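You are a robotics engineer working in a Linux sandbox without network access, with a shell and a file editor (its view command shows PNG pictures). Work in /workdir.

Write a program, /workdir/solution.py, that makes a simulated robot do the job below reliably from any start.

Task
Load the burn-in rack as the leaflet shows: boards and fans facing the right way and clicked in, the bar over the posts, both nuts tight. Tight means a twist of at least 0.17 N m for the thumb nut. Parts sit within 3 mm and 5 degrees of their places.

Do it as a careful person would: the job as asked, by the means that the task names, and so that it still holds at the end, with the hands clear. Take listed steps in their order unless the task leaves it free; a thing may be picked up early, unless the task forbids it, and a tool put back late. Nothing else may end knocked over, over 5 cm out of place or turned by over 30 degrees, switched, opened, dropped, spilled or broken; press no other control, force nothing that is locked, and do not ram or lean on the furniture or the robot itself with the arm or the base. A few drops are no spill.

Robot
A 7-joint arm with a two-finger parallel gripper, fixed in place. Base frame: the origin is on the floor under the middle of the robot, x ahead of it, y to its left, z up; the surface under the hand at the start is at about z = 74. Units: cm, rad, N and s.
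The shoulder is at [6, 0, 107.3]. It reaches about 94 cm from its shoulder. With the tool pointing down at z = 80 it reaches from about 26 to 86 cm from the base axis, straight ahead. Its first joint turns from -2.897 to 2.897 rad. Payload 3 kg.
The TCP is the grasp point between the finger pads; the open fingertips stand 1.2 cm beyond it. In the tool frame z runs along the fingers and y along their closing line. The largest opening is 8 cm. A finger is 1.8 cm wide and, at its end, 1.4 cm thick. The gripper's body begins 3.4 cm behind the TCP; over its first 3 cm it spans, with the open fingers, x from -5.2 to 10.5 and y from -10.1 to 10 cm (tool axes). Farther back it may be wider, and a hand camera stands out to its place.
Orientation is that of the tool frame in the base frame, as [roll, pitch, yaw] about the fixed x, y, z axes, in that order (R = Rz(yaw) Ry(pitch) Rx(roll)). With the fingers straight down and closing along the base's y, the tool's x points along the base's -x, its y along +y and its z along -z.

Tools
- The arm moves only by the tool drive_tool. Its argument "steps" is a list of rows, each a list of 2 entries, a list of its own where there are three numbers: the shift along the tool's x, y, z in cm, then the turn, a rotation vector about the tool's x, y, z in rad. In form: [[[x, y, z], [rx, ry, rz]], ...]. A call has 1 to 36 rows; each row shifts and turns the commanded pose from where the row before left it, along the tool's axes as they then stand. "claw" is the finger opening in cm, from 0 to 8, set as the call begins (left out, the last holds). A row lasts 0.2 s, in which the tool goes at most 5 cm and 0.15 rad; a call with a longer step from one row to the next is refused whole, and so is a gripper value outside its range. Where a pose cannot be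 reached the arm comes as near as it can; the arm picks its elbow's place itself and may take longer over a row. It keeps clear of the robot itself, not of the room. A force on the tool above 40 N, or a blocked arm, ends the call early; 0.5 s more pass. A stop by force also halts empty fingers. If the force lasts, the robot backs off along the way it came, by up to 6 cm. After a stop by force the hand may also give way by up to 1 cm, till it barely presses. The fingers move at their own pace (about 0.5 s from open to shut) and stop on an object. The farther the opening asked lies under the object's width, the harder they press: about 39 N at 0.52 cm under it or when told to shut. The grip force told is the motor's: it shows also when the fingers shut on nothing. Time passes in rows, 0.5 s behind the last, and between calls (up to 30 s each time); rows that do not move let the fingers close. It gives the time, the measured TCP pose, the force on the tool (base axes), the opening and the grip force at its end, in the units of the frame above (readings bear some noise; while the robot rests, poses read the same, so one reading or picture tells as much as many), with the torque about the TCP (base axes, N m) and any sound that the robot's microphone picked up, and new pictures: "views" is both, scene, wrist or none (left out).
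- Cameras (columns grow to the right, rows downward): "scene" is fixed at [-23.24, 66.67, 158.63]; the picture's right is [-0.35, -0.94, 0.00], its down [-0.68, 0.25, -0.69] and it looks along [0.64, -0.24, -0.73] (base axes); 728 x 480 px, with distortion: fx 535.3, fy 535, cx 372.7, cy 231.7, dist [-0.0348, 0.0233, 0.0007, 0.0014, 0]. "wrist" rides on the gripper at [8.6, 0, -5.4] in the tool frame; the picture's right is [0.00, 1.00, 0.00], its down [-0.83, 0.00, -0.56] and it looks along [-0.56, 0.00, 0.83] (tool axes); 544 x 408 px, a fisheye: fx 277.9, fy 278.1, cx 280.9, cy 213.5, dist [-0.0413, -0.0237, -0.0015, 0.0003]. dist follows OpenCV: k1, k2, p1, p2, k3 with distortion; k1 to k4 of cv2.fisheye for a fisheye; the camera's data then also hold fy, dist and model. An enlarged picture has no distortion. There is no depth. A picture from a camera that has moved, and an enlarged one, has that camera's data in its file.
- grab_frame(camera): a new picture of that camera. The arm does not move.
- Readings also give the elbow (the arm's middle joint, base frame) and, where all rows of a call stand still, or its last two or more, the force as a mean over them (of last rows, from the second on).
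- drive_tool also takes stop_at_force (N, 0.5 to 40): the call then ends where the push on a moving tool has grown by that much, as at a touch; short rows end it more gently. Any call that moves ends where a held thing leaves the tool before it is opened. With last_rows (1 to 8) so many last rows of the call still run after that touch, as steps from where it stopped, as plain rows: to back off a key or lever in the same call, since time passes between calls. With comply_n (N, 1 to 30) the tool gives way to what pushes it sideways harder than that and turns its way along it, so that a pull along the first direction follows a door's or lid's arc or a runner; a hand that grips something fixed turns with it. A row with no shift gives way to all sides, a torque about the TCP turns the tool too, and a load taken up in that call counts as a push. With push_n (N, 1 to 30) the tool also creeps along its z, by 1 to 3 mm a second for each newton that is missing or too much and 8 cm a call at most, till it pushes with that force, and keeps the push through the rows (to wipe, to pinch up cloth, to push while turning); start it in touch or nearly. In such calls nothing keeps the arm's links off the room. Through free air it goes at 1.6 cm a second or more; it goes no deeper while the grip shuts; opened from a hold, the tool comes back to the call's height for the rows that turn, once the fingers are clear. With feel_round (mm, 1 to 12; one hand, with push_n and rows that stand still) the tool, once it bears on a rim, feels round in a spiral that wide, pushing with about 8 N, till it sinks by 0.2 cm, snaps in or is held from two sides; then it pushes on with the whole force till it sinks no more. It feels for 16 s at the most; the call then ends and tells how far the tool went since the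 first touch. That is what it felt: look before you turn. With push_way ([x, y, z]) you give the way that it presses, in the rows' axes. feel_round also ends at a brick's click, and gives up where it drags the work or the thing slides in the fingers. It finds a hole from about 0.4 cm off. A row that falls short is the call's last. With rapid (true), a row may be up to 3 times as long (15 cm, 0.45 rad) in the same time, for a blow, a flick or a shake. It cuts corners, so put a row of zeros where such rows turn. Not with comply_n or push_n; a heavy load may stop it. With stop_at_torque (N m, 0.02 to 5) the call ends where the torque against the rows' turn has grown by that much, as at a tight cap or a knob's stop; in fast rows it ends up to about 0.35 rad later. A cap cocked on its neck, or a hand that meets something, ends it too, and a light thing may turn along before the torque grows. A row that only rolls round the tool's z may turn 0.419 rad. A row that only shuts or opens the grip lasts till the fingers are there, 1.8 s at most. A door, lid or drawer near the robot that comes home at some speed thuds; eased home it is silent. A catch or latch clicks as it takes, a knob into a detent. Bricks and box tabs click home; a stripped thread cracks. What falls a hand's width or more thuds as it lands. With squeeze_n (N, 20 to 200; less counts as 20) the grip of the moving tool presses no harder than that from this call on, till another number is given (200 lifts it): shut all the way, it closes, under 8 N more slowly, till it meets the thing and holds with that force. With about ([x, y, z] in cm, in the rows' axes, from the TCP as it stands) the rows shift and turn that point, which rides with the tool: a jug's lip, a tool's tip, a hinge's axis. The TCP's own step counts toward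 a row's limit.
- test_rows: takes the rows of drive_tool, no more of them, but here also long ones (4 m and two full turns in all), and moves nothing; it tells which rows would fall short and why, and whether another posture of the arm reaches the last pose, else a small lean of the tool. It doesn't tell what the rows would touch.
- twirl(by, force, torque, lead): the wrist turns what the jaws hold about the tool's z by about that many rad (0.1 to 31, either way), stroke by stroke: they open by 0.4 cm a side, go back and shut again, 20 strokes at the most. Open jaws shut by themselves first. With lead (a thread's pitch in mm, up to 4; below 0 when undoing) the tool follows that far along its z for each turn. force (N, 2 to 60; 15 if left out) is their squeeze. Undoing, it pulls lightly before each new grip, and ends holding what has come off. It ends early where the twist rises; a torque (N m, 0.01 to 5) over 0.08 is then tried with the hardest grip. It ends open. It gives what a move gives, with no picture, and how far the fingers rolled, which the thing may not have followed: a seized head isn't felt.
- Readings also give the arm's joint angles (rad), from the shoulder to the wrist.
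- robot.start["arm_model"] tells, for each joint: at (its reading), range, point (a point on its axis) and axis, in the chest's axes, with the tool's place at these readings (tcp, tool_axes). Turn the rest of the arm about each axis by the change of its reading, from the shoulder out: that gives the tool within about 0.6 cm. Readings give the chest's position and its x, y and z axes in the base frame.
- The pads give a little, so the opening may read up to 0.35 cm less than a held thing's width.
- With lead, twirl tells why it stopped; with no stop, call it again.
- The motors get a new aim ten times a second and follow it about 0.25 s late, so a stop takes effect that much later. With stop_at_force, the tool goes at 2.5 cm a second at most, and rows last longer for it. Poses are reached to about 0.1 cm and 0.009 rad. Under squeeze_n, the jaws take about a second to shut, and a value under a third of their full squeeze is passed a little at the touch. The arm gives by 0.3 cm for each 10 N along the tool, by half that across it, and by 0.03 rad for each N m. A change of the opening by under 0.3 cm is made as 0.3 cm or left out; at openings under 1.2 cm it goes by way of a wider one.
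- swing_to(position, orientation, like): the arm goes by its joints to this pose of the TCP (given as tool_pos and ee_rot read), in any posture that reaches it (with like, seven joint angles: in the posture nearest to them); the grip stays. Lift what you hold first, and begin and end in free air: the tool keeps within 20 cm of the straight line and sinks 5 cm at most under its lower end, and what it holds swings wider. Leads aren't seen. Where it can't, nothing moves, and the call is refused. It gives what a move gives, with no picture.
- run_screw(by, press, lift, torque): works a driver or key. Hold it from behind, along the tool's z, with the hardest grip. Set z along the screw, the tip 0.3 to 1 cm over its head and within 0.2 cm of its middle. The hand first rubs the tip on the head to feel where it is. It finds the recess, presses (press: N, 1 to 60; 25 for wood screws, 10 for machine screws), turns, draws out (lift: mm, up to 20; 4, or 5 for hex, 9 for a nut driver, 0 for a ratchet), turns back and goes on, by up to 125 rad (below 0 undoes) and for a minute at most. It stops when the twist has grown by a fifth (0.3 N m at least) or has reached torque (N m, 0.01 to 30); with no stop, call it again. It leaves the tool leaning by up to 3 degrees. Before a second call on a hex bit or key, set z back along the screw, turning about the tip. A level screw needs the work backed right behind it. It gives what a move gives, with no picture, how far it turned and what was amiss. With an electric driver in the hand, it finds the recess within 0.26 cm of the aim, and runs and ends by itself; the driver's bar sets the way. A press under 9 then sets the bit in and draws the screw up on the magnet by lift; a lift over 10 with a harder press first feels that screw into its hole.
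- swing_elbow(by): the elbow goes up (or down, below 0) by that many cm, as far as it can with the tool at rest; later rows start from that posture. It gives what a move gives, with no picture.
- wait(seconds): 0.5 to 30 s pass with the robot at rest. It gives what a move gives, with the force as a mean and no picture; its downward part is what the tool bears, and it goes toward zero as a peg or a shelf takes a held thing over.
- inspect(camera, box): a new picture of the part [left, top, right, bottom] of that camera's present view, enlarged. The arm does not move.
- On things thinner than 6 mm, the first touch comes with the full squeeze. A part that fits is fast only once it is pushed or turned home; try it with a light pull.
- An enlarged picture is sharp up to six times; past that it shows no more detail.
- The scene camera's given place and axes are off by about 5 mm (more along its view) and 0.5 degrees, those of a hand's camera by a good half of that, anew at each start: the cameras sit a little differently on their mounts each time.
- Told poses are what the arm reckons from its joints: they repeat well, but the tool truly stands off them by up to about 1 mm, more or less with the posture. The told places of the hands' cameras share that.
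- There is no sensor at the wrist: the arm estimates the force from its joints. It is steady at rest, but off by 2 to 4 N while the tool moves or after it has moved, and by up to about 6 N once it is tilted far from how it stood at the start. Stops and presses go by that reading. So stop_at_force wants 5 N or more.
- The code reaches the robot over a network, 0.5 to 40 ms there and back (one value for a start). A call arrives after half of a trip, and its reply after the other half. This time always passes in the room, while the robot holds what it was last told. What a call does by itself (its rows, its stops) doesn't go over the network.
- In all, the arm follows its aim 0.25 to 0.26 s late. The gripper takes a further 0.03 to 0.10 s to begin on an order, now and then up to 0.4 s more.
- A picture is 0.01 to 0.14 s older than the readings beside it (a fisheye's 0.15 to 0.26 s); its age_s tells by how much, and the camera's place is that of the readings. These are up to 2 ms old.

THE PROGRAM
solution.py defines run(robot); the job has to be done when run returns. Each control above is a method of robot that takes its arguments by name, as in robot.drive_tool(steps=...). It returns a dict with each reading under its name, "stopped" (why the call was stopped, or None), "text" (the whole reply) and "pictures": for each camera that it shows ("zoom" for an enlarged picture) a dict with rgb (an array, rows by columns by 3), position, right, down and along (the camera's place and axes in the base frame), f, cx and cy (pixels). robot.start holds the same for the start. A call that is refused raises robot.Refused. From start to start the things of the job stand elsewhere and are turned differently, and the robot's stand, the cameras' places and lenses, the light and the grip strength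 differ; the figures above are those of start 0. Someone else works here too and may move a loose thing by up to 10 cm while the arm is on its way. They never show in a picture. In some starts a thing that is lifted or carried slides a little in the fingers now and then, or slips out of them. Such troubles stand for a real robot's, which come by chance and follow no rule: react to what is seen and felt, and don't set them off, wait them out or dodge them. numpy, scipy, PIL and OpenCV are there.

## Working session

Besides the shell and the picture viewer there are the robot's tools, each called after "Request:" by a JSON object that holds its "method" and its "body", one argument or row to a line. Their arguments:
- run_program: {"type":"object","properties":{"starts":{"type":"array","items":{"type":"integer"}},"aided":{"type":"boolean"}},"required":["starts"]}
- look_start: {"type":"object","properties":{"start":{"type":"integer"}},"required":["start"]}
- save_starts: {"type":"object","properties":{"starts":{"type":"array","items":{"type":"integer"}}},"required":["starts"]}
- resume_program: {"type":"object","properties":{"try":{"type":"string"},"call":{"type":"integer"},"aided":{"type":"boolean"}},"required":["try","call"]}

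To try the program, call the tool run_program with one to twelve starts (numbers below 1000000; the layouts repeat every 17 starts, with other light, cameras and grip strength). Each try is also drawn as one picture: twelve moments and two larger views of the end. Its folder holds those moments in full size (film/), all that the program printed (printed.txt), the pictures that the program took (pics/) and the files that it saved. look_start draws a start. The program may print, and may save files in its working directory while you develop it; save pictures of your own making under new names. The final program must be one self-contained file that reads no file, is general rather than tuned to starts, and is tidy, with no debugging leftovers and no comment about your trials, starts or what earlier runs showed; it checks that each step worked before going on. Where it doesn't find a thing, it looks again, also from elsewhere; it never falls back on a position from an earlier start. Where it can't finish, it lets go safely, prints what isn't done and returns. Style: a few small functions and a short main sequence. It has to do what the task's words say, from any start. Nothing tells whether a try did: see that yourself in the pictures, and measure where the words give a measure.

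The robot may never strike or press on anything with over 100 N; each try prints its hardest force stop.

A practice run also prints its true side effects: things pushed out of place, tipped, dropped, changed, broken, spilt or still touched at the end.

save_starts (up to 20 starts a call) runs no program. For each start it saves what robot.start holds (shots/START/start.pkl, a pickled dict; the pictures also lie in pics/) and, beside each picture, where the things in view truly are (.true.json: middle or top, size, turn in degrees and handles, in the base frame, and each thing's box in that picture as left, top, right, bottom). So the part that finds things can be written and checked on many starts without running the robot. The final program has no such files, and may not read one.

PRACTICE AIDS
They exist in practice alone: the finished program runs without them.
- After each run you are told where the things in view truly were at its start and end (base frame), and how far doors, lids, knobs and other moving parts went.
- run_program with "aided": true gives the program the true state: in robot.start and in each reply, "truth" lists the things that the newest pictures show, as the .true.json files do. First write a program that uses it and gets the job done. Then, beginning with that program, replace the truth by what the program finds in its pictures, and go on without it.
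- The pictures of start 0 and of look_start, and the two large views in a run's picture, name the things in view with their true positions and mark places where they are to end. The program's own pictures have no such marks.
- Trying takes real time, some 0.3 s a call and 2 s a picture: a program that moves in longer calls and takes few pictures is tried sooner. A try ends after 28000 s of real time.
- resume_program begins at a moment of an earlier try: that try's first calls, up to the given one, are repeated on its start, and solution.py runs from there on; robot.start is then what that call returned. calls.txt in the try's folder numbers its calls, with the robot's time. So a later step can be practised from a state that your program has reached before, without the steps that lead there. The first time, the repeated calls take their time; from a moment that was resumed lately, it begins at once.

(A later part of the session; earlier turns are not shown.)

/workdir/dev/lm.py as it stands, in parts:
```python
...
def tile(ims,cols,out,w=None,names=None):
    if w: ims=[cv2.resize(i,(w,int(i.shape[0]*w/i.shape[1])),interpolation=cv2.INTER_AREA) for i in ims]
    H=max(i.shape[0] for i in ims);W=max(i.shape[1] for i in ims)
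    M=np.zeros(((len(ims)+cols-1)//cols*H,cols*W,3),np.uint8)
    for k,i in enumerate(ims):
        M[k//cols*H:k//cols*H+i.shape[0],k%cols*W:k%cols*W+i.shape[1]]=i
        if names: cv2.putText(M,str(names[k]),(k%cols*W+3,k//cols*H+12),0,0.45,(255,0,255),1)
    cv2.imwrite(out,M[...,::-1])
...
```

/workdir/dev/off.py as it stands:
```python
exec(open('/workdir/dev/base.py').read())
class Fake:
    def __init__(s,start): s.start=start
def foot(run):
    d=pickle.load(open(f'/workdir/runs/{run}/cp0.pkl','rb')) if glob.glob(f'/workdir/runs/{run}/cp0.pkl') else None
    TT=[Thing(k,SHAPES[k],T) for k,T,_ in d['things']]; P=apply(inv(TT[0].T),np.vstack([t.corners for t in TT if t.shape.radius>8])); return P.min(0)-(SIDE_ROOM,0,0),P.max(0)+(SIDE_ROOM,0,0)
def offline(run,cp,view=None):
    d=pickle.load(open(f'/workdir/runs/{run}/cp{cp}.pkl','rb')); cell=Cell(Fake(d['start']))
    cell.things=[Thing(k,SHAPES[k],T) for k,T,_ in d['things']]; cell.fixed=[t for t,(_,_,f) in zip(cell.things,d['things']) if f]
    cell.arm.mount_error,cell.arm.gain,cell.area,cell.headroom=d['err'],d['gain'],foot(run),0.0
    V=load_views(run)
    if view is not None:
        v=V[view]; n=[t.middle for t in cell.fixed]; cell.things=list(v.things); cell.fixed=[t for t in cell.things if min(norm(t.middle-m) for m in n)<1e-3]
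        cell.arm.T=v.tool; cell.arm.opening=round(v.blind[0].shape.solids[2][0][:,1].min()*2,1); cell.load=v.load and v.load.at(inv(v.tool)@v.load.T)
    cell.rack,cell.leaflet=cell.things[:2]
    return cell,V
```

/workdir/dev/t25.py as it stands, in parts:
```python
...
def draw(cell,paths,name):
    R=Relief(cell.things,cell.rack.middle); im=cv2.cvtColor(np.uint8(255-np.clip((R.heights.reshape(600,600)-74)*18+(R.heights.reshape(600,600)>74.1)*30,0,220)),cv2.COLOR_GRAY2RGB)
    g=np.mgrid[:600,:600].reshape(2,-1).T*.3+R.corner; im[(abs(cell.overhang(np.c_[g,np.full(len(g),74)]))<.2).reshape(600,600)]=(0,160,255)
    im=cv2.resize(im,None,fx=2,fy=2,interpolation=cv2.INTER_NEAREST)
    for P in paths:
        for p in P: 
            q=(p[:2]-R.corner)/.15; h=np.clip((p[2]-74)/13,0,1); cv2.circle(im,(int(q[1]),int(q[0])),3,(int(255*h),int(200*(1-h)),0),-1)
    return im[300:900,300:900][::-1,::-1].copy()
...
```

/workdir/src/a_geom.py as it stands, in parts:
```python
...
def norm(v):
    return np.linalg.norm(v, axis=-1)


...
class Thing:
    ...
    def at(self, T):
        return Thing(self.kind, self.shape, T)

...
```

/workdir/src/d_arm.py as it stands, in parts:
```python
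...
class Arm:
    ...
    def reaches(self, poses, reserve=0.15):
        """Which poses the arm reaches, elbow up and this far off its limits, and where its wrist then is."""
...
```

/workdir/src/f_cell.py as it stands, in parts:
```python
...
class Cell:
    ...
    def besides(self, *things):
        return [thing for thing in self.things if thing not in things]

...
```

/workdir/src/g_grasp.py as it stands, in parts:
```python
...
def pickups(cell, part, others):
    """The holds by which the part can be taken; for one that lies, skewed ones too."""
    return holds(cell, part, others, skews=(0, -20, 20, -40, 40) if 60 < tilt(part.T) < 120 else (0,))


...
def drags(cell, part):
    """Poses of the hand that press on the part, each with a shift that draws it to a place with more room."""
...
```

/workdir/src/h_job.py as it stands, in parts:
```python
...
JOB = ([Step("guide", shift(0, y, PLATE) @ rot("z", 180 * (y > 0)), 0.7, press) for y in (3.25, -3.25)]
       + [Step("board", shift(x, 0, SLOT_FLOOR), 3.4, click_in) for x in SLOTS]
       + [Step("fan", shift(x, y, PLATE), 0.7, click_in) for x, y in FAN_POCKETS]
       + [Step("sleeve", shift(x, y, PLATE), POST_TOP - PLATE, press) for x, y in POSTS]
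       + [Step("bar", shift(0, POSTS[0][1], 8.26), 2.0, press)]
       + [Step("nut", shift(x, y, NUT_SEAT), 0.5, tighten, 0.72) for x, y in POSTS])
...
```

```bash
cd /workdir && cat > dev/t35.py <<'E'
exec(open('/workdir/dev/t25.py').read().split("if __name__")[0])
run,cp,vi=sys.argv[1].split(':'); cell,V=offline(run,int(cp),int(vi)); step=JOB[int(cp)]; cell.load=None
part=[t for t in cell.besides(*cell.fixed) if t.kind==step.kind][-1]
print(part, 'radius', norm((part.middle-cell.arm.shoulder)[:2]))
t0=time.time(); O=list(drags(cell,part)); print(len(O), time.time()-t0)
for T,m in O:
    p2=part.at(m@part.T); print(m[:2,3].round(1), round(norm((p2.middle-cell.arm.shoulder)[:2]),1), len(pickups(cell,p2,cell.besides(part))))
tile([draw(cell,[np.linspace(T[:3,3],(m@T)[:3,3],12) for T,m in O],'a')],1,'v/a.png',w=700,names=['a'])
E
python dev/t35.py 035_start102:7:113
```

```text
Traceback (most recent call last):
  File "/workdir/dev/t35.py", line 3, in <module>
    part=[t for t in cell.besides(*cell.fixed) if t.kind==step.kind][-1]
         ~~~~~~~~~~~~~~~~~~~~~~~~~~~~~~~~~~~~~~~~~~~~~~~~~~~~~~~~~~~^^^^
IndexError: list index out of range
```

```bash
cd /workdir && python dev/t35.py 035_start102:7:112
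```

```text
<__main__.Thing object at 0x7f9df6dd8a50> radius 82.91298547638738
4 1.9378547668457031
[-4.1 -0.5] 80.5 0
[-2.1  5.5] 86.8 0
[-2.1  1.5] 83.2 0
[-0.1  3.5] 85.9 0
```

View /workdir/v/a.png

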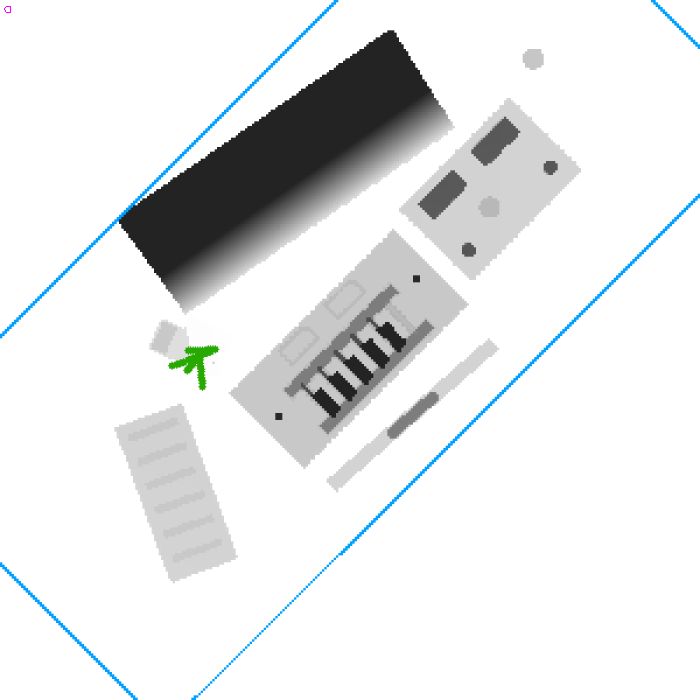

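```bash
cd /workdir && cat > dev/t36.py <<'E'
exec(open('/workdir/dev/t25.py').read().split("if __name__")[0])
for a in sys.argv[1:]:
    run,cp,vi=a.split(':'); cell,V=offline(run,int(cp),int(vi)); step=JOB[int(cp)]; cell.load=None
    part=[t for t in cell.besides(*cell.fixed) if t.kind==step.kind][-1]
    print(a, ps(part.T), 'radius', norm((part.middle-cell.arm.shoulder)[:2]).round(1))
    for res in (0.15,0.05,-0.1):
        Arm.reaches.__defaults__=(res,)
        print(res, [(n,round(h.cost)) for n,h in pickups(cell,part,cell.besides(part)).items()][:5], [len(pickups(cell,part.at(m@part.T),cell.besides(part))) for T,m in drags(cell,part)])
E
grep -nE "size_up board" runs/035_start102/log.txt | tail -14 | cut -c1-110; python dev/t36.py 035_start102:7:112
```

```text
189:1428s c632 v118 size_up board<[43.9  77.94 74.75] yaw -137.9 tilt 89.7> [0.73] [ 0.02 -0.01  0.02]
195:1549s c667 v125 size_up board<[45.82 72.11 74.77] yaw 152.4 tilt 90.1> [0.68 0.69 0.69 0.69] [-0.01  0.01 
201:1672s c698 v132 size_up board<[46.04 75.91 74.76] yaw -90.7 tilt 89.7> [0.70 0.70 0.70 0.70] [0.01 0.02 0.
206:1739s c721 v137 size_up board<[41.97 72.11 74.74] yaw -160.0 tilt 89.9> [0.75] [-0.03 -0.02  0.24]
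211:1796s c746 v142 size_up board<[43.85 73.92 74.75] yaw 135.7 tilt 90.1> [0.77] [-0.02  0.01  0.06]
216:1857s c772 v147 size_up board<[45.85 71.99 74.75] yaw 153.1 tilt 90.0> [0.76] [ 0.01 -0.    0.08]
223:1946s c804 v154 size_up board<[46.04 75.84 74.78] yaw -86.5 tilt 89.7> [0.73 0.73 0.73 0.73] [-0.02  0.06 
230:2071s c834 v161 size_up board<[41.97 72.11 74.72] yaw 11.6 tilt 90.4> [0.72 0.71 0.71 0.72] [0.   0.01 0.1
235:2133s c861 v166 size_up board<[43.79 73.94 74.74] yaw 165.1 tilt 90.0> [0.74] [-0.02  0.02  0.16]
241:2206s c888 v171 size_up board<[45.81 72.   74.73] yaw 166.7 tilt 89.9> [0.75] [-0.03 -0.01  0.11]
247:2271s c915 v176 size_up board<[46.17 75.78 74.74] yaw -91.6 tilt 89.6> [0.73] [ 0.03 -0.04  0.07]
253:2339s c939 v181 size_up board<[42.06 72.09 74.71] yaw -35.9 tilt 89.7> [0.72] [ 0.   -0.02  0.19]
258:2395s c964 v186 size_up board<[43.89 74.04 74.81] yaw 133.2 tilt 90.3> [0.73] [-0.03  0.    0.18]
263:2469s c994 v191 size_up board<[45.99 72.15 74.76] yaw 151.6 tilt 90.1> [0.79] [0.02 0.   0.1 ]
035_start102:7:112 [44.24 68.34 73.97] yaw -75.5 tilt 89.4 radius 82.9
0.15 [] [0, 0, 0, 0]
0.05 [] [0, 0, 0, 0]
-0.1 [] [0, 0, 0, 0]
```

```bash
cd /workdir && cat src/a_geom.py src/b_shapes.py
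```

```text
from collections import Counter, namedtuple
from contextlib import suppress
from functools import cached_property, lru_cache
from itertools import compress, islice, product

import cv2
import numpy as np
from scipy.optimize import least_squares
from scipy.spatial import ConvexHull
from scipy.spatial.transform import Rotation


# ------------------------------------------------------------------ poses (4 x 4 matrices, cm)

def pose(p=(0, 0, 0), turn=(0, 0, 0)):
    T = np.eye(4)
    T[:3, :3] = Rotation.from_rotvec(turn).as_matrix()
    T[:3, 3] = p
    return T


def shift(x=0.0, y=0.0, z=0.0):
    return pose((x, y, z))


def rot(axis, degrees):
    return pose(turn=np.radians(degrees) * np.eye(3)["xyz".index(axis)])


def inv(T):
    out = np.eye(4)
    out[:3, :3] = T[:3, :3].T
    out[:3, 3] = -T[:3, :3].T @ T[:3, 3]
    return out


def apply(T, points):
    return np.asarray(points, float) @ T[:3, :3].T + T[:3, 3]


def rotvec(T):
    return Rotation.from_matrix(T[:3, :3]).as_rotvec()


def norm(v):
    return np.linalg.norm(v, axis=-1)


def heading(v):
    return np.degrees(np.arctan2(v[1], v[0]))


def tilt(T):
    return np.degrees(np.arccos(np.clip(T[2, 2], -1, 1)))


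# ------------------------------------------------------------------ shapes made of convex solids

def prism(outline, z0, z1):
    return np.array([(x, y, z) for z in (z0, z1) for x, y in outline], float)


def box(x0, x1, y0, y1, z0, z1):
    return prism([(x0, y0), (x1, y0), (x1, y1), (x0, y1)], z0, z1)


def rod(x, y, radius, z0, z1, sides=20):
    a = np.arange(sides) * 2 * np.pi / sides
    return prism(np.c_[x + radius * np.cos(a), y + radius * np.sin(a)], z0, z1)


def bevelled(x, y, z0, z1, bevel):
    return np.vstack([box(-x, x, bevel - y, y - bevel, z0 + bevel, z1 - bevel),
                      box(bevel - x, x - bevel, -y, y, z0 + bevel, z1 - bevel),
                      box(bevel - x, x - bevel, bevel - y, y - bevel, z0, z1)])


class Shape:
    """A union of convex solids, each given as (corner points, material)."""

    def __init__(self, solids, spacing=0.3):
        self.solids = solids
        self.corners = np.vstack([points for points, _ in solids])
        self.low, self.high = self.corners.min(0), self.corners.max(0)
        self.middle = (self.low + self.high) / 2
        self.radius = norm(self.corners - self.middle).max()
        planes, materials, edges, self.first, base = [], [], [], [], 0
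        for points, material in solids:
            hull = ConvexHull(points)
            faces = hull.equations[np.unique(hull.equations.round(4) + 0.0, axis=0, return_index=True)[1]]
            self.first.append(len(planes))
            planes += list(faces)
            materials += [material] * len(faces)
            for i, corners in enumerate(hull.simplices):
                for k, j in enumerate(hull.neighbors[i]):
                    if j > i and hull.equations[i, :3] @ hull.equations[j, :3] < 0.9999:
                        edges.append((*(np.delete(corners, k) + base), *hull.equations[i, :3], *hull.equations[j, :3]))
            base += len(points)
        self.planes, self.materials = np.float32(planes), np.array(materials)
        edges = np.array(edges)
        ends = edges[:, :2].astype(int)
        counts = np.ceil(norm(self.corners[ends[:, 1]] - self.corners[ends[:, 0]]) / spacing).astype(int)
        self.ends = np.repeat(ends, counts, 0)
        self.share = np.concatenate([(np.arange(n) + 0.5) / n for n in counts])[:, None]
        a, b = self.corners[self.ends[:, 0]], self.corners[self.ends[:, 1]]
        self.points, self.tangents = a + self.share * (b - a), (b - a) / norm(b - a)[:, None]
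        self.sides = np.repeat(edges[:, 2:], counts, 0).reshape(-1, 2, 3)

    def cast(self, origin, rays):
        """For each ray: how far it runs to the shape (inf if it misses), and the face it meets."""
        slope = np.float32(rays) @ self.planes[:, :3].T
        with np.errstate(divide="ignore", invalid="ignore"):
            t = np.float32(-(self.planes[:, :3] @ origin + self.planes[:, 3])) / slope
        entering = np.where(slope < 0, t, -np.inf)
        enter = np.maximum.reduceat(entering, self.first, 1)
        leave = np.minimum.reduceat(np.where(slope >= 0, t, np.inf), self.first, 1)
        depth = np.where((enter < leave) & (enter > 0), enter, np.inf).min(1)
        return depth, (entering == depth[:, None]).argmax(1)

    @cached_property
    def skin(self):
        """Points strewn over the surface, with their normals and materials."""
        rng, points, faces = np.random.default_rng(0), [], []
        for eye in self.middle + Rotation.random(100, rng).apply((0, 0, 20 * self.radius)):
            rays = self.middle + self.radius * rng.uniform(-1, 1, (60, 3)) - eye
            depth, face = self.cast(eye, rays)
            hit = np.isfinite(depth)
            points += list(eye + rays[hit] * depth[hit, None])
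            faces += list(face[hit])
        some = rng.permutation(len(faces))[:160]
        return np.array(points)[some], self.planes[faces, :3][some], self.materials[faces][some]

    def distance(self, points):
        """A lower bound of each point's distance to the shape; below 0 inside it."""
        heights = np.float32(points) @ self.planes[:, :3].T + self.planes[:, 3]
        return np.maximum.reduceat(heights, self.first, 1).min(1)


class Thing:
    def __init__(self, kind, shape, T):
        self.kind, self.shape, self.T = kind, shape, T

    @property
    def T(self):
        return self._T

    @T.setter
    def T(self, T):
        self._T, self.middle, self.corners = T, apply(T, self.shape.middle), apply(T, self.shape.corners)
        self.low, self.high = self.corners.min(0), self.corners.max(0)

    def at(self, T):
        return Thing(self.kind, self.shape, T)

    def gap(self, other):
        """About how far two things are apart (at most 2); below 0 where they overlap."""
        least = 2.0
        if np.maximum(self.low - other.high, other.low - self.high).max() < least:
            for a, b in ((self, other), (other, self)):
                points = apply(inv(b.T) @ a.T, a.shape.points)
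                points = points[((points > b.shape.low - least) & (points < b.shape.high + least)).all(1)]
                if len(points):
                    least = min(least, b.shape.distance(points).min())
        return least


# ------------------------------------------------------------------ the parts

BENCH, WHITE, GREY, STEEL, BLACK, SLATE, BLUE, RED, GREEN, LIME, BRASS, YELLOW, BORE, OLIVE, PRINT = range(15)
COLOURS = np.array([(168, 168, 168), (196, 194, 190), (184, 183, 182), (105, 112, 130), (52, 52, 55), (76, 76, 85),
                    (62, 90, 142), (152, 62, 60), (78, 90, 56), (150, 158, 108), (172, 150, 92), (206, 194, 76),
                    (78, 76, 72), (125, 133, 80), (80, 84, 100)])
GLOSS = np.array([0, 0, 0.1, 0.2, 0.12, 0.05, 0, 0, 0.25, 0, 0.2, 0, 0, 0.3, 0], np.float32)

PLATE, POST_TOP, SLOT_FLOOR = 1.36, 10.25, 2.2
POSTS = [(-12.5, 2.1), (12.5, 2.1)]
FAN_POCKETS = [(-4.2, 6.8), (4.2, 6.8)]
SLOTS = [3.0 * (i - 2.5) for i in range(6)]


def keyed(a, b, cut):
    return np.array([(-a, -b), (a, -b), (a, b - cut), (a - cut, b), (-a, b)])


def fan_pocket(at, z0, z1, material):
    outer, inner = keyed(2.47, 1.27, 0.66) + at, keyed(2.29, 1.09, 0.54) + at
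    return [(prism([outer[i - 1], outer[i], inner[i], inner[i - 1]], z0, z1), material) for i in range(5)]


def holder_solids():
    solids = [(bevelled(10, 6.5, 0, 0.8, 0.2), SLATE)]
    for side in (-1, 1):
        solids += [(rod(7.5 * side, -3.5, 0.27, 0.8, 2.3, 8), STEEL)] + fan_pocket((4.8 * side, 3.8), 0.8, 1.3, SLATE)
    return solids


def rack_solids():
    """x runs along the rack, y toward the fans; the origin is on the bench, amid the board slots."""
    solids = [(box(-14.8, 14.8, -4.83, 8.55, 0, 1.15), GREY), (box(-14.6, 14.6, -4.6, 8.38, PLATE - 0.02, PLATE), BLUE)]
    for y in (-3.25, 3.25):
        for rim in ((-9.75, 9.75, y - 0.83, y - 0.69), (-9.75, 9.75, y + 0.69, y + 0.83),
                    (-9.75, -9.6, y - 0.83, y + 0.83), (9.6, 9.75, y - 0.83, y + 0.83)):
            solids.append((box(*rim, 2.06, 2.07), WHITE))
    for x, y in POSTS:
        solids += [(rod(x, y, 0.28, PLATE, POST_TOP - 0.12, 16), STEEL),
                   (rod(x, y, 0.2, POST_TOP - 0.01, POST_TOP, 12), WHITE)]
    for at in FAN_POCKETS:
        solids += fan_pocket(at, PLATE, 2.07, WHITE)
    for x in SLOTS:
        jaw = ((0.39, PLATE), (0.39, 2.46), (0.09, SLOT_FLOOR), (0.09, PLATE))
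        solids += [(np.array([(x + s * a, y, z) for y in (-2.2, 2.2) for a, z in jaw]), BLACK) for s in (-1, 1)]
        solids.append((box(x - 0.09, x + 0.09, -2, 2, PLATE, SLOT_FLOOR), BRASS))
    return solids


def guide_solids():
    """The grooves face +y."""
    solids = [(box(-9.5, 9.5, -0.59, 0.15, 0, 4.2), RED)]
    for i in range(7):
        tooth = [(x, y, z) for y in (0.15, 0.59) for z, half in ((0, 0.11), (3.55, 0.11), (4.2, 0.41))
                 for x in (SLOTS[i - 1] + half if i else -9.5, SLOTS[i] - half if i < 6 else 9.5)]
        solids.append((np.array(tooth), RED))
    return solids


def board_solids():
    """The components face +x; the tab with the connector is on the -y side. Of the capacitors there is one tip."""
    return [(box(-0.08, 0.08, -2.9, 2.9, 0, 5.99), GREEN), (box(-0.08, 0.08, -2.9, 1, 5.99, 9.19), GREEN),
            (box(-0.083, -0.08, -2.9, 2.9, 0, 6), OLIVE), (box(-0.083, -0.08, -2.9, 1, 6, 9.2), OLIVE),
            (box(-0.08, 0.08, 1, 2.9, 5.99, 6), LIME), (box(-0.08, 0.08, -2.9, 1, 9.19, 9.2), LIME),
            (box(0.08, 1.28, -2.7, 0.8, 7.2, 8.9), BLACK), (box(0.76, 0.77, -1.41, -1.4, 0.9, 0.91), STEEL)]


def fan_solids():
    """The arrow points to -y, where the hub's label is. Of the grilles there are the spokes."""
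    spokes = [(apply(shift(z=3.74) @ rot("y", angle), box(1.1, 3.55, -1.29, 1.29, -0.04, 0.04)), STEEL)
              for angle in range(45, 360, 90)]
    return spokes + [(box(-3, 3, -1.24, 1.24, 0.75, 6.72), BLACK), (prism(keyed(2.2, 1, 0.5), 0, 0.75), BLACK),
                     (prism([(0, -1), (1.31, 0.81), (-1.31, 0.81)], 6.72, 6.75), YELLOW),
                     (rod(0, 3.8, 1, -1.26, -1.24)[:, [0, 2, 1]], GREY)]


def bar_solids():
    solids = [(box(-13.75, 13.75, -0.8, 0.8, 0, 0.8), GREY), (bevelled(4, 0.6, 4, 5.6, 0.3), SLATE)]
    for x, _ in POSTS:
        solids += [(rod(x, 0, 0.38, -0.003, 0.803, 16), BORE), (rod(np.sign(x) * 3, 0, 0.39, 0.8, 4, 16), GREY)]
    return solids


def leaflet_solids():
    """A leaning sheet with its darkest pictures; the room under it counts as filled."""
    lean = shift(y=-9.6, z=0.5) @ rot("x", 60.5)
    solids = [(box(-21, 21, 0, 29.7, -0.3, 0), WHITE), (box(7.7, 19.9, 1.9, 7.3, 0, 0.01), PRINT),
              (prism([(-18.6, 22.7), (-10.9, 18.9), (-7.9, 21), (-15.5, 24.9)], 0, 0.01), PRINT),
              (prism([(-3, 23), (1, 20.8), (2.3, 22.4), (-1.7, 24.5)], 0, 0.01), PRINT),
              (prism([(-4.9, 5), (2.7, 1.2), (5.4, 3.3), (3, 6), (-2.7, 8.2)], 0, 0.01), PRINT),
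              (prism([(-0.01, 0.1), (-0.01, 16), (-7, 3.4)], -19, 19)[:, ::-1], WHITE)]
    return [(apply(lean, points), material) for points, material in solids]


MAGAZINE_SLOTS = [shift(x=7.83 - 3.3 * i, z=0.8) @ rot("y", 4) for i in range(6)]


def magazine_solids(loaded):
    solids = [(bevelled(10.5, 4.5, 0, 0.8, 0.2), SLATE)]
    for slot in MAGAZINE_SLOTS:
        solids.append((box(-0.35, 0.35, -3.2, 3.2, 0.8, 1.4) + (slot[0, 3], 0, 0), BLACK))
        solids += [(apply(slot, points), material) for points, material in board_solids() if loaded]
    return solids


SHAPES = {
    "rack": Shape(rack_solids()),
    "leaflet": Shape(leaflet_solids(), 0.8),
    "holder": Shape(holder_solids()),
    "magazine": Shape(magazine_solids(False)),
    "full magazine": Shape(magazine_solids(True)),
    "guide": Shape(guide_solids(), 0.2),
    "board": Shape(board_solids(), 0.15),
    "fan": Shape(fan_solids(), 0.15),
    "sleeve": Shape([(rod(0, 0, 0.7, 0, 6.9, 32), WHITE), (rod(0, 0, 0.35, -0.003, 6.903), BORE)], 0.15),
    "bar": Shape(bar_solids(), 0.2),
    "nut": Shape([(rod(0, 0, 1.21, 0.5, 1.5, 32), BRASS), (rod(0, 0, 0.7, 0, 0.5), BRASS),
                  (rod(0, 0, 0.31, -0.003, 1.503), BLACK)], 0.12),
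}
WRIST = Shape([(bevelled(7, 7, -7, 7, 3.5), WHITE)], 1)


@lru_cache(None)
def hand_shape(opening):
    """The gripper in the tool frame: fingers, body, camera, the box behind it and the last link."""
    solids = []
    for side in (-1, 1):
        shank = np.vstack([box(-0.95, 0.95, 0.6, 1.6, -0.6, -0.5), box(-1.05, 1.05, 1.3, 2.65, -3.4, -2.2)])
        solids += [((points + (0, opening / 2, 0)) * (1, side, 1), BLACK)
                   for points in (box(-0.9, 0.9, 0, 1.4, -0.75, 1.2), shank)]
    solids += [(np.vstack([box(-2.1, 2.1, -10.1, 10.1, -3.5, -3.4), box(-3.2, 3.2, -10.5, 10.5, -12, -10)]), WHITE),
               (box(7.3, 11.4, -1.4, 1.4, -8.6, -4.4), BLACK), (box(3, 8, -0.7, 0.7, -11, -6.5), BLACK),
               (box(-5.3, -3, -1.6, 1.6, -10.6, -5.2), BLACK), (rod(0, 0, 6, -28, -12, 10), WHITE)]
    return Shape(solids, 0.5)


@lru_cache(None)
def blind_shape(opening):
    """What the gripper hides from its own camera."""
    return Shape([solid for i, solid in enumerate(hand_shape(opening).solids) if i < 5], 5)
```

```bash
cd /workdir && cat src/c_vision.py
```

```text
# ------------------------------------------------------------------ fitting shapes to pictures

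def tone(rgb):
    """Colours as two hue ratios and a brightness, so that light and shade count little."""
    r, g, b = np.moveaxis(np.log(np.asarray(rgb, np.float32) + 16), -1, 0)
    return np.stack([1.5 * (r - g), 1.5 * (g - b), (r + g + b) / 3], -1)


TONES = tone(COLOURS)
DISTINCT = ((norm(TONES[:, None] - TONES) / 0.8) ** 2).clip(0.1, 1)


def misfit(rgb):
    """How badly each colour suits each material, whose hue may be paler or stronger than usual."""
    tones = tone(rgb).reshape(-1, 1, 3)
    hue, usual = tones[..., :2], np.float32(TONES[:, :2])
    strength = ((hue * usual).sum(-1) / ((usual ** 2).sum(-1) + 1e-6)).clip(0.45, 1.9)[..., None]
    off_hue = ((hue - strength * usual) ** 2).sum(-1) / (0.1 + 0.08 * norm(usual)) ** 2
    return np.minimum((off_hue + ((tones[..., 2] - TONES[:, 2]) / (0.25 + GLOSS)) ** 2) / 2, 4.0)


class View:
    """An undistorted picture, the pose of its camera, and the hand as far as it stands in the way."""

    def __init__(self, rgb, f, centre, T, blind=()):
        self.rgb, self.f, self.centre, self.T, self.blind = rgb, f, np.array(centre, float), T, list(blind)
        self.size = np.array(rgb.shape[1::-1])

    @cached_property
    def light(self):
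        return cv2.GaussianBlur((np.float32(self.rgb) / 255) ** 2.2, (0, 0), 0.8)

    @cached_property
    def misfit(self):
        return misfit(self.rgb)

    @cached_property
    def small(self):
        return self.scaled(np.zeros(2), 260 / self.size[0], 260 * self.size // self.size[0])

    def scaled(self, corner, k, size):
        soft = cv2.GaussianBlur(self.rgb, (0, 0), max(0.4 / k, 0.3))
        rgb = cv2.warpAffine(soft, np.c_[k * np.eye(2), -k * corner], size)
        return View(rgb, k * self.f, k * (self.centre - corner), self.T, self.blind)

    def crop(self, point, radius, count):
        """A view of count by count pixels of what lies within the radius of the point."""
        half = self.f * radius / max((point - self.T[:3, 3]) @ self.T[:3, 2], radius)
        return self.scaled(self.project(point) - half, count / (2 * half), (count, count))

    @property
    def grid(self):
        return np.mgrid[:self.size[1], :self.size[0]][::-1].reshape(2, -1).T

    def project(self, points):
        local = apply(inv(self.T), points)
        return self.centre + self.f * local[..., :2] / np.maximum(local[..., 2:], 0.5)

    def rays(self, pixels):
        flat = (np.asarray(pixels, float) - self.centre) / self.f
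        rays = np.concatenate([flat, np.ones_like(flat[..., :1])], -1) @ self.T[:3, :3].T
        return rays / norm(rays)[..., None]

    def on_level(self, pixels, z):
        rays = self.rays(pixels)
        return self.T[:3, 3] + rays * ((z - self.T[2, 3]) / np.minimum(rays[..., 2:], -1e-3))

    def shows(self, pixels, margin=3):
        return ((pixels > margin) & (pixels < self.size - 1 - margin)).all(-1)

    def sample(self, pixels):
        pixels = np.float32(pixels)
        return cv2.remap(self.light, pixels[..., 0], pixels[..., 1], cv2.INTER_LINEAR, borderMode=cv2.BORDER_REPLICATE)

    def trace(self, pixels, things):
        """What each pixel would show: the thing's index (-1: none), its depth, face normal and material."""
        rays, eye = self.rays(pixels), self.T[:3, 3]
        index, depth = np.full(len(rays), -1), np.full(len(rays), np.inf)
        normals, materials = np.zeros((len(rays), 3)), np.full(len(rays), BENCH)
        for i, thing in enumerate(things):
            near = np.flatnonzero(norm(np.cross(rays, thing.middle - eye)) < thing.shape.radius)
            if len(near):
                R = thing.T[:3, :3]
                found, face = thing.shape.cast(apply(inv(thing.T), eye), rays[near] @ R)
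                nearer = found < depth[near]
                near, face = near[nearer], face[nearer]
                index[near], depth[near] = i, found[nearer]
                normals[near], materials[near] = thing.shape.planes[face, :3] @ R.T, thing.shape.materials[face]
        return index, depth, normals, materials


class Outline:
    """The edges of a thing that a view should show, and how strongly it shows edges across them."""

    def __init__(self, view, thing, others, reach, most=700):
        shape, eye = thing.shape, view.T[:3, 3]
        facing = np.einsum("nij,nj->ni", shape.sides, apply(inv(thing.T), eye) - shape.points) > 0
        sharp = np.einsum("ni,ni->n", shape.sides[:, 0], shape.sides[:, 1]) < 0.85
        points = apply(thing.T, shape.points)
        pixels = view.project(points)
        along = view.project(points + 0.1 * shape.tangents @ thing.T[:3, :3].T) - pixels
        distance = norm(points - eye)
        keep = np.where(sharp, facing.any(1), facing[:, 0] != facing[:, 1]) & view.shows(pixels)
        keep = np.flatnonzero(keep & (norm(along) > 0.015 * view.f / distance) & ((points - eye) @ view.T[:3, 2] > 1))
        keep = keep[::len(keep) // (3 * most) + 1]
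        along = along[keep] / norm(along[keep])[:, None]
        across, things = along[:, ::-1] * (1, -1), [thing] + list(others) + view.blind
        a, b = (view.trace(pixels[keep] + side * across, things) for side in (-0.8, 0.8))
        contrast, doubt = TONES[b[3]] - TONES[a[3]], 2 * (GLOSS[a[3]] + GLOSS[b[3]])
        contrast[:, 2] -= contrast[:, 2].clip(-doubt, doubt)
        with np.errstate(invalid="ignore"):
            step = ~(abs(a[1] - b[1]) < 0.5)
        visible = (np.minimum(a[1], b[1]) > distance[keep] - np.where(sharp[keep], 0.3, 0.8)) & ((a[0] == 0) | (b[0] == 0))
        visible &= step | (a[3] != b[3]) | (norm(a[2] - b[2]) > 0.55)
        visible &= np.maximum(a[0], b[0]) <= len(others)
        pick = np.flatnonzero(visible)
        pick = pick[np.linspace(0, len(pick) - 1, min(most, len(pick))).astype(int)]
        self.view, self.index = view, keep[pick]
        self.pixels, self.across, contrast = pixels[self.index], across[pick], contrast[pick]
        self.signed = norm(contrast) > 0.45
        self.weight = np.where(self.signed, 1.0, 0.5)
        self.scale = view.f / norm(thing.middle - eye)
        self.half = int(np.ceil(reach * self.scale)) + 5
        if len(pick):
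            offsets = np.arange(-self.half - 1, self.half + 2)[None, :, None]
            line = self.pixels[:, None] + offsets * self.across[:, None]
            light = sum(view.sample(line + k * along[pick, None]) for k in (-2.4, -1.2, 0, 1.2, 2.4)) / 5
            tones = tone(255 * light ** (1 / 2.2))
            self.slope, change = light[:, 2:] - light[:, :-2], tones[:, 2:] - tones[:, :-2]
            expected = np.einsum("nkc,nc->nk", change, contrast / (norm(contrast)[:, None] + 1e-6))
            glare = np.maximum(light[:, 2:], light[:, :-2]).min(2) > 0.62
            self.response = np.where(self.signed[:, None] & ~glare, np.maximum(expected, 0), norm(change))

    def jacobian(self, thing, frame):
        """Pixels across each edge for a unit shift along, or turn about, each axis of the frame."""
        points, axes = apply(thing.T, thing.shape.points[self.index]), frame[:3, :3].T
        moves = [np.broadcast_to(axis, points.shape) for axis in axes]
        moves += [np.cross(axis, points - frame[:3, 3]) for axis in axes]
        here = self.view.project(points)
        return np.stack([((self.view.project(points + 1e-4 * m) - here) * self.across).sum(1) for m in moves], 1) / 1e-4

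    def peaks(self, width):
        """Each edge's offset to the best match near it, in pixels, and how clear that match is (0 to 1)."""
        r, rows = self.response[:, 3:-3], np.arange(len(self.response))
        top = (r >= self.response[:, 2:-4]) & (r > self.response[:, 4:-2]) & (r > 0.025)
        clear = top * r / (r + 0.08)
        k = (clear * np.exp(-0.5 * (np.arange(3 - self.half, self.half - 2) / width) ** 2)).argmax(1)
        near = np.einsum("nkc,nc->nk", self.slope[rows[:, None], k[:, None] + np.arange(7)], self.slope[rows, k + 3])
        j = near[:, 1:6].argmax(1)
        before, at, after = near[rows, j], near[rows, j + 1], near[rows, j + 2]
        fine = 0.5 * (before - after) / np.minimum(before - 2 * at + after, -1e-12)
        return k + j + 1 - self.half + fine.clip(-0.5, 0.5), clear[rows, k]


def moved(T, frame, step):
    return frame @ pose(step[:3], step[3:]) @ inv(frame) @ T


def search_step(outlines, jacobians, spread, rng):
    """The move within about two spreads that lays most edges on edges of the pictures."""
    J, weight = np.vstack(jacobians), np.concatenate([o.weight for o in outlines])
    half = max(o.half for o in outlines)
    clear = np.vstack([np.pad(o.response / (o.response + 0.12), ((0, 0), (half - o.half + 1,) * 2)) for o in outlines])
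    rows = np.unique(np.linspace(0, len(J) - 1, 260).astype(int))
    J, weight, clear = np.float32(J[rows]), weight[rows], np.float32(clear[rows])
    best = np.zeros((1, 6))
    for width in (1, 0.4, 0.16, 0.06):
        blur = max(0.7, 0.25 * width * np.median(norm(J * spread)))
        soft = cv2.GaussianBlur(cv2.dilate(clear, np.ones((1, int(blur) * 2 + 1))), (0, 1), blur)
        steps = np.vstack([best, best[rng.integers(len(best), size=1200)] + rng.normal(size=(1200, 6)) * spread * width])
        columns = np.rint(np.float32(steps) @ J.T + half + 1).astype(int).clip(0, 2 * half + 2)
        merit = soft[np.arange(len(J)), columns] @ weight / weight.sum() - 0.002 * ((steps / spread) ** 2).sum(1)
        best = steps[np.argsort(-merit)[:12]]
    return best[0]


def fit(thing, views, others, spread, axes=None, pivot=None, search=True):
    """Move the thing onto its edges in the views; returns the share of its edges that then match.

    spread: how far it may be off along (cm) and about (degrees) the axes, which pass through the pivot.
    """
    spread = np.r_[spread[:3], np.radians(spread[3:])]
    frame = np.eye(4) if axes is None else axes.copy()
    frame[:3, 3] = thing.middle if pivot is None else pivot
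    reach = 2 * (spread[:3].max() + 0.7 * thing.shape.radius * spread[3:].max())
    rng, total, share = np.random.default_rng(0), np.zeros(6), 0.0
    for stage in ([1.0, 0.3] if search else []) + [-3.0, -2.0, -1.5]:
        outlines = [Outline(v, thing, others, reach * stage if stage > 0 else 0.2) for v in views]
        outlines = [o for o in outlines if len(o.index) > 3]
        if sum(len(o.index) for o in outlines) < 15:
            return 0.0
        jacobians = [o.jacobian(thing, frame) for o in outlines]
        if stage > 0:
            step = search_step(outlines, jacobians, spread * stage, rng)
        else:
            offset, clear = np.hstack([o.peaks(-stage) for o in outlines])
            J, weight = np.vstack(jacobians), np.concatenate([o.weight for o in outlines])
            step = np.zeros(6)
            for _ in range(5):
                w = 0.5 * weight * clear / (1 + ((offset - J @ step) / (-0.4 * stage)) ** 2) ** 2
                step = np.linalg.solve(J.T @ (w[:, None] * J) + np.diag(spread ** -2.0),
                                       J.T @ (w * offset) - total / spread ** 2)
            share = weight @ ((abs(offset - J @ step) < 1.3) & (clear > 0.3)) / weight.sum()
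        thing.T, total = moved(thing.T, frame, step), total + step
    return share


# ------------------------------------------------------------------ finding things by their colours

def highlights(view, bare):
    """How much brighter each pixel is than the bare bench beside it, where it is part of a narrow strip."""
    half = int(1.3 * view.f / (view.T[2, 3] - BENCH_Z)) + 1
    disc = cv2.getStructuringElement(cv2.MORPH_ELLIPSE, (2 * half + 1,) * 2)
    shade = cv2.GaussianBlur(tone(view.rgb)[..., 2], (0, 0), 0.6)
    inner = cv2.erode(np.uint8(bare).reshape(shade.shape), np.ones((3, 3)))
    return cv2.morphologyEx(np.where(inner, shade, 9), cv2.MORPH_TOPHAT, disc).ravel() * inner.ravel()


class Evidence:
    """How much better each material explains each pixel of a view than what is known to be there."""

    def __init__(self, view, known):
        self.view, costs = view, view.misfit
        index, self.depth, _, self.material = view.trace(view.grid, list(known) + view.blind)
        self.seen = (index < len(known)) & (self.material != PRINT) & view.rgb.reshape(-1, 3).any(1)
        gain = (np.minimum(costs[np.arange(len(costs)), self.material], 3.0)[:, None] - costs) / 2
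        gain[:, WHITE] += (highlights(view, self.seen & (index < 0)) / 0.15 - 0.2).clip(0, 0.8)
        self.gain = np.float32(gain.clip(-1, 1) - 0.05) * self.seen[:, None]

    def at(self, points, material):
        """For a grid of points: the material's gain there, and whether the view shows them."""
        pixels = np.float32(self.view.project(points))
        layers = np.float32(np.c_[self.gain[:, material].clip(0), self.seen, self.depth.clip(0, 999)])
        found = cv2.remap(layers.reshape(*self.view.size[::-1], 3), pixels[..., 0], pixels[..., 1], cv2.INTER_NEAREST)
        return found[..., :2] * (found[..., 2:] > norm(points - self.view.T[:3, 3])[..., None] - 1.5)

    def of(self, thing):
        """The gain of the pixels that the thing would cover, less that of a margin round it, and their number."""
        index, depth, _, material = self.view.trace(self.view.grid, [thing])
        covered = (index == 0) & self.seen & (depth < self.depth + 0.3)
        outline = np.uint8(index == 0).reshape(self.view.size[::-1])
        margin = (cv2.dilate(outline, np.ones((9, 9))) > cv2.dilate(outline, np.ones((3, 3)))).ravel() & self.seen
        mine = material[covered]
        spill = self.gain[margin].clip(0).sum(0) / (margin.sum() + 1)
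        weight = DISTINCT[mine, self.material[covered]]
        return weight @ (self.gain[covered, mine] - spill[mine]), weight.sum()

    def support(self, points, normals, materials):
        """The mean gain of each row of surface points, as far as they face the camera and are not hidden."""
        view, rays = self.view, points - self.view.T[:3, 3]
        pixels, distance = np.rint(view.project(points)).astype(int), norm(rays)
        index = view.shows(pixels, 0) * (pixels @ (1, view.size[0]))
        facing = (-(rays * normals).sum(-1) / distance).clip(0)
        return (facing * (index > 0) * (distance < self.depth[index] + 0.3) * self.gain[index, materials]).mean(-1)

    def best_place(self, thing):
        """The short level shift of the thing that gains most, as (gain in square cm, shifted thing)."""
        view, middle = self.view, thing.middle
        pixels = view.project(thing.corners)
        low, high = np.floor(pixels.min(0)).astype(int) - 3, np.ceil(pixels.max(0)).astype(int) + 3
        patch = np.mgrid[low[1]:high[1] + 1, low[0]:high[0] + 1][::-1]
        index, _, _, material = view.trace(patch.reshape(2, -1).T, [thing])
        material = np.where(index == 0, material, -1).reshape(patch.shape[1:])
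        anchor, total = (low + high) // 2, np.zeros(view.size[::-1], np.float32)
        for m in np.unique(material)[1:]:
            gain, mask = self.gain[:, m].reshape(total.shape), np.float32(material == m)
            margin = cv2.dilate(mask, np.ones((7, 7))) * (material < 0)
            for layer, weights in ((gain, mask), (gain.clip(0), -margin * mask.sum() / (margin.sum() + 1))):
                total += cv2.filter2D(layer, -1, weights, anchor=(anchor - low).tolist(), borderType=cv2.BORDER_CONSTANT)
        pixel = norm(middle - view.T[:3, 3]) / view.f
        near = norm(view.grid - anchor) * pixel < 2 + 0.35 * thing.shape.radius
        _, gain, _, best = cv2.minMaxLoc(total, np.uint8(near).reshape(total.shape))
        step = view.on_level(view.project(middle) + best - anchor, middle[2]) - middle
        return gain * pixel ** 2, thing.at(pose(step) @ thing.T)


def likeness(thing, views, known):
    """How well the thing's colours show where it should stand: 1 at best, below 0 if it isn't there."""
    sums = [Evidence(view.crop(thing.middle, 1.2 * thing.shape.radius, 56), known).of(thing) for view in views
            if view.shows(view.project(thing.middle))]
    gain, count = np.sum(sums + [(0, 5)], 0)
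    return gain / count
```

```bash
cd /workdir && cat src/e_world.py
```

```text
# ------------------------------------------------------------------ what is on the bench

UP, OVER = np.eye(4), rot("x", 180)
SPINS = [rot("z", yaw) for yaw in range(0, 360, 30)]
ON_FACE, ON_SIDE = [rot("x", 90), rot("x", -90)], [rot("y", 90), rot("y", -90)]
RESTS = {"guide": [UP, OVER] + ON_FACE, "board": [UP, rot("y", -90), rot("y", 86)], "fan": [UP] + ON_FACE + ON_SIDE,
         "bar": [UP, rot("x", 92.5), rot("x", -92.5)], "sleeve": [UP, ON_FACE[0]], "nut": [UP, rot("x", 46), ON_FACE[0], OVER]}
# What gives a thing away: patches of a material, with their size and height.
MARKS = {"rack": [(BLUE, 6, 1.4)], "holder": [(SLATE, 5, 0.8)], "full magazine": [(GREEN, 4, 6)],
         "magazine": [(SLATE, 4, 0.8)],
         "guide": [(RED, 3, 2.5)], "board": [(OLIVE, 2, 1), (GREEN, 2, 1), (GREEN, 2, 6)], "fan": [(YELLOW, 0.8, 7.2), (BLACK, 2, 2)],
         "sleeve": [(WHITE, 0.8, 6), (WHITE, 0.8, 1)], "bar": [(BLACK, 1.2, 5), (BLACK, 1.2, 1)],
         "nut": [(BRASS, 1, 1.6)]}
FLOORS = {"rack": PLATE, "holder": 0.8, "magazine": 0.8}
ROUND = ("sleeve", "nut")
SURE = 0.42


def stood(thing, known):
    """The thing, raised or lowered onto the bench or the plate under it."""
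    floor = 0.0
    for other in known if thing.kind in RESTS else []:
        local = apply(inv(other.T), thing.middle)
        if other.kind in FLOORS and ((local > other.shape.low) & (local < other.shape.high))[:2].all():
            floor = FLOORS[other.kind]
    return thing.at(shift(z=BENCH_Z + floor - thing.low[2]) @ thing.T)


def levelled(thing):
    """The pose of a thing; for a round one that leans, the like pose in which its y is level."""
    leans = thing.kind in ROUND and abs(thing.T[2, 2]) < 0.995
    return thing.T @ rot("z", heading(thing.T[2, :2])) if leans else thing.T


def attitudes(kind, rest):
    """A thing of this kind in this rest, turned every way, with its middle at the origin."""
    shape = SHAPES[kind]
    step = 360 if kind in ROUND and abs(rest[2, 2]) > 0.99 else 10 if shape.radius > 8 else 20
    return [rot("z", yaw) @ rest @ pose(-shape.middle) for yaw in range(0, 360, step)]


def patches(kind, views, point, radius, known):
    """Places within the radius of the point where the views agree on unexplained marks of this kind; the best first."""
    evidences, found = [Evidence(view.small, known) for view in views], []
    steps = np.arange(-radius, radius, 0.4)
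    offsets = np.dstack(np.meshgrid(steps, steps, [0.0]))
    for material, size, height in MARKS[kind] if views else []:
        places = offsets + (*point[:2], BENCH_Z + height)
        gain, seen = sum(evidence.at(places, material) for evidence in evidences).transpose(2, 0, 1)
        gain = gain / (seen + 1.5)
        score = cv2.GaussianBlur(gain, (0, 0), 1.7 * size) - 2 * cv2.GaussianBlur(gain, (0, 0), 6 * size)
        score[norm(offsets) > radius] = 0
        for rank in range(8):
            best = np.unravel_index(score.argmax(), score.shape)
            if score[best] > 0.01:
                found.append((rank, places[best]))
            score[norm(places - places[best]) < max(2.5 * size, 0.7 * SHAPES[kind].radius)] = 0
    return [place for _, place in sorted(found, key=lambda patch: patch[0])]


def best_views(views, point, count):
    """The views that show the point largest and clear of their borders."""
    def merit(view):
        pixel = view.project(point)
        return min(0.25, min(*(pixel / view.size), *(1 - pixel / view.size))) * view.f / norm(point - view.T[:3, 3])

    return sorted((view for view in views if merit(view) > 0), key=merit, reverse=True)[:count]


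def resting(kind, views, place, known):
    """Guesses at a thing near the place: for each of its rests, the pose that explains the colours best."""
    shape, looks = SHAPES[kind], {}
    for view in views[:2]:
        evidence = Evidence(view.crop(place, 1.9 * shape.radius, 80), known)
        for rest in RESTS.get(kind, [UP]):
            places = [evidence.best_place(stood(Thing(kind, shape, pose(place) @ attitude), known))
                      for attitude in attitudes(kind, rest)]
            best = max(places, key=lambda option: option[0])[1]
            best = stood(evidence.best_place(stood(best, known))[1], known)
            looks[best] = likeness(best, views, known)
    rests = {tuple(thing.T[2, :3].round(1)): thing for thing in sorted(looks, key=looks.get)
             if looks[thing] > max(-0.15, max(looks.values()) - 0.25)}
    return [thing for first in rests.values() for thing in look_alikes(first)]


def scatter(shape, evidences, place):
    """Poses of the shape near the place, turned any way, that draw most support from the views; the best first."""
    (points, normals, materials), radius, rng = shape.skin, 3 + shape.radius / 2, np.random.default_rng(0)

    def merit(turns, middles):
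        axes = turns.as_matrix().swapaxes(1, 2)
        surface = (points - shape.middle) @ axes + middles[:, None]
        sunk = (BENCH_Z - surface[..., 2].min(1)).clip(0)
        return np.mean([evidence.support(surface, normals @ axes, materials) for evidence in evidences], 0) - 0.1 * sunk

    spots = rng.uniform((-radius, -radius, 0), (radius, radius, 13), (200, 400, 3)) + (*place[:2], BENCH_Z)
    gain, seen = sum(evidence.at(spots, np.bincount(materials).argmax()) for evidence in evidences).reshape(-1, 2).T
    odds, turns = np.float64(gain / (seen + 1)) ** 4 + 1e-12, Rotation.random(12000, rng)
    middles = rng.choice(spots.reshape(-1, 3), len(turns), p=odds / odds.sum())
    middles += turns.apply(shape.middle - rng.choice(points, len(turns)))
    merits = merit(turns, middles)
    for count, width in zip((400, 400, 250, 250, 150, 150, 100, 100), (1, 0.7, 0.5, 0.35, 0.25, 0.15, 0.1, 0.06)):
        best = np.repeat(np.argsort(-merits)[:count], 20)
        steps = rng.normal(size=(len(best), 6)) * width * (np.arange(len(best)) % 20 > 0)[:, None]
        turns = Rotation.from_rotvec(0.45 * steps[:, 3:]) * turns[best]
        middles = middles[best] + 0.25 * shape.radius * steps[:, :3]
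        merits = merit(turns, middles)
        best = merits.reshape(-1, 20).argmax(1) + np.arange(0, len(best), 20)
        turns, middles, merits = turns[best], middles[best], merits[best]
    return [pose(middles[i], turns[i].as_rotvec()) @ pose(-shape.middle) for i in np.argsort(-merits)]


def tumbled(kind, views, place, known):
    """Guesses at a thing near the place that may lie or lean any way."""
    shape, found = SHAPES[kind], []
    for T in scatter(shape, [Evidence(view.crop(place, 3 + 1.5 * shape.radius, 200), known) for view in views], place):
        if all(shape.distance(apply(inv(other.T) @ T, shape.skin[0])).max() > 0.15 * shape.radius for other in found):
            found.append(Thing(kind, shape, T))
    for thing in found[:10]:
        fit(thing, views, known, [0.5, 0.5, 0.5, 6, 6, 6])
    return found[:10]


def upheld(thing, known):
    """Whether the thing can stay as it is: its middle is amid the places where it bears, and it is sunk into nothing."""
    points = apply(thing.T, thing.shape.points)
    gaps = [(other.kind, other.shape.distance(apply(inv(other.T), points))) for other in known if thing.gap(other) < 0.5]
    gaps.append(("bench", points[:, 2] - BENCH_Z))
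    bearing = points[np.min([gap for kind, gap in gaps if kind != "leaflet"], 0) < 0.5] - thing.middle
    spread = (bearing @ np.array([T[:3, 0] for T in SPINS]).T).max(0, initial=-99)
    return min(gap.min() for _, gap in gaps) > -0.5 and spread.min() > -0.15 * thing.shape.radius


def settled(thing, known):
    """The thing, tipped into the nearest of its rests."""
    ups = [thing.T[:3, :3] @ rest[2, :3] for rest in RESTS[thing.kind]]
    up, about = max(ups, key=lambda direction: direction[2]), pose(thing.middle)
    return stood(thing.at(about @ pose(turn=np.cross(up, (0, 0, 1))) @ inv(about) @ thing.T), known)


def coincide(thing, other):
    return (other.shape.distance(apply(inv(other.T) @ thing.T, thing.shape.skin[0])) < 0.3).mean() > 0.65


def rate(thing, views, known, level=False):
    """Fits the thing to the views; near 1 where both its edges and its colours show, near 0 where it isn't."""
    size = thing.shape.radius
    lean = 0.1 if level else 1 + 8 / size
    share = fit(thing, views, known, [0.2 + 0.06 * size] * 2 + [0.2, lean, lean, 4 + 8 / size])
    doubt = 0.3 * (thing.kind in RESTS and not upheld(thing, known))
    doubt += any(coincide(thing, other) for other in known if other.kind == thing.kind)
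    return 0.65 * share + 0.35 * likeness(thing, views, known) - doubt


def search(kind, views, places, known, least=SURE, enough=0.62, hunches=()):
    """The thing of this kind that shows best, of the hunches or near one of the places; or None."""
    ratings = {None: least, **{thing: rate(thing, best_views(views, thing.middle, 3), known) for thing in hunches}}
    for guess, handicap, count in ((resting, 0, 10), (tumbled, 0.08, 2 * (kind in RESTS))):
        for place in places[:count]:
            sight = best_views(views, place, 3)
            if sight and max(ratings.values()) < enough - handicap:
                ratings.update({thing: rate(thing, sight, known) - handicap for thing in guess(kind, sight, place, known)})
    trace("search", kind, [f"{ratings[t]:.2f}@{t.middle[0]:.0f},{t.middle[1]:.0f}/{tilt(t.T):.0f}" for t in sorted(ratings, key=ratings.get, reverse=True)[:6] if t])  #D
    return max(ratings, key=ratings.get)


def look_alikes(thing):
    """The thing, and the poses that its outline hardly tells from it."""
    axes = {"rack": "z", "guide": "xyz", "fan": "z", "full magazine": "z"}.get(thing.kind, "")
    turns, about = [rot(axis, 180) for axis in axes], pose(thing.shape.middle)
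    if thing.kind == "fan" and abs(thing.T[2, 1]) > 0.9:
        turns, about = turns + [rot("y", angle) for angle in (90, 180, 270)], shift(z=3.74)
    return [thing] + [thing.at(thing.T @ about @ turn @ inv(about)) for turn in turns]


def search_leaflet(views, rack):
    """The leaflet behind the rack, by its pattern of dark pictures on white, with its rating."""
    shape, eye = SHAPES["leaflet"], np.array([0, -90.0, 50])
    rays = np.mgrid[-22:22:1.8, 0:1, -8:27:1.4].reshape(3, -1).T - eye
    depth, face = shape.cast(eye, rays)
    hit = np.isfinite(depth)
    points, pattern = eye + rays[hit] * depth[hit, None], 1.0 * (shape.materials[face[hit]] == WHITE)
    pattern = (pattern - pattern.mean()) / pattern.std()
    places = np.mgrid[-24:24:1.5, 18:42:1.5, 0:1].reshape(3, -1).T
    turns = [rot("z", yaw) for yaw in range(-44, 45, 4)]
    match = np.zeros((len(turns), len(places)))
    for view in views:
        shade = cv2.GaussianBlur(tone(view.rgb)[..., 2], (0, 0), 0.8 * view.f / norm(rack.middle - view.T[:3, 3]))
        for row, turn in zip(match, turns):
            pixels = np.float32(view.project(apply(rack.T, apply(turn, points) + places[:, None])))
            seen = cv2.remap(shade, pixels[..., 0], pixels[..., 1], cv2.INTER_LINEAR, borderValue=5.0)
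            row += seen @ pattern / (seen.std(1) + 0.05)
    i, j = np.unravel_index(match.argmax(), match.shape)
    leaflet = Thing("leaflet", shape, rack.T @ pose(places[j]) @ turns[i])
    return fit(leaflet, views, [rack], [1, 1, 0.3, 0.5, 0.5, 3]), leaflet


def in_sight(eye, thing, others):
    """The share of the thing that the others do not hide from the eye."""
    rays = apply(thing.T, thing.shape.points[::len(thing.shape.points) // 40]) - eye
    depths = [other.shape.cast(apply(inv(other.T), eye), rays @ other.T[:3, :3])[0] for other in others]
    return (np.min(depths + [np.full(len(rays), 1)], 0) > 0.98).mean()
```

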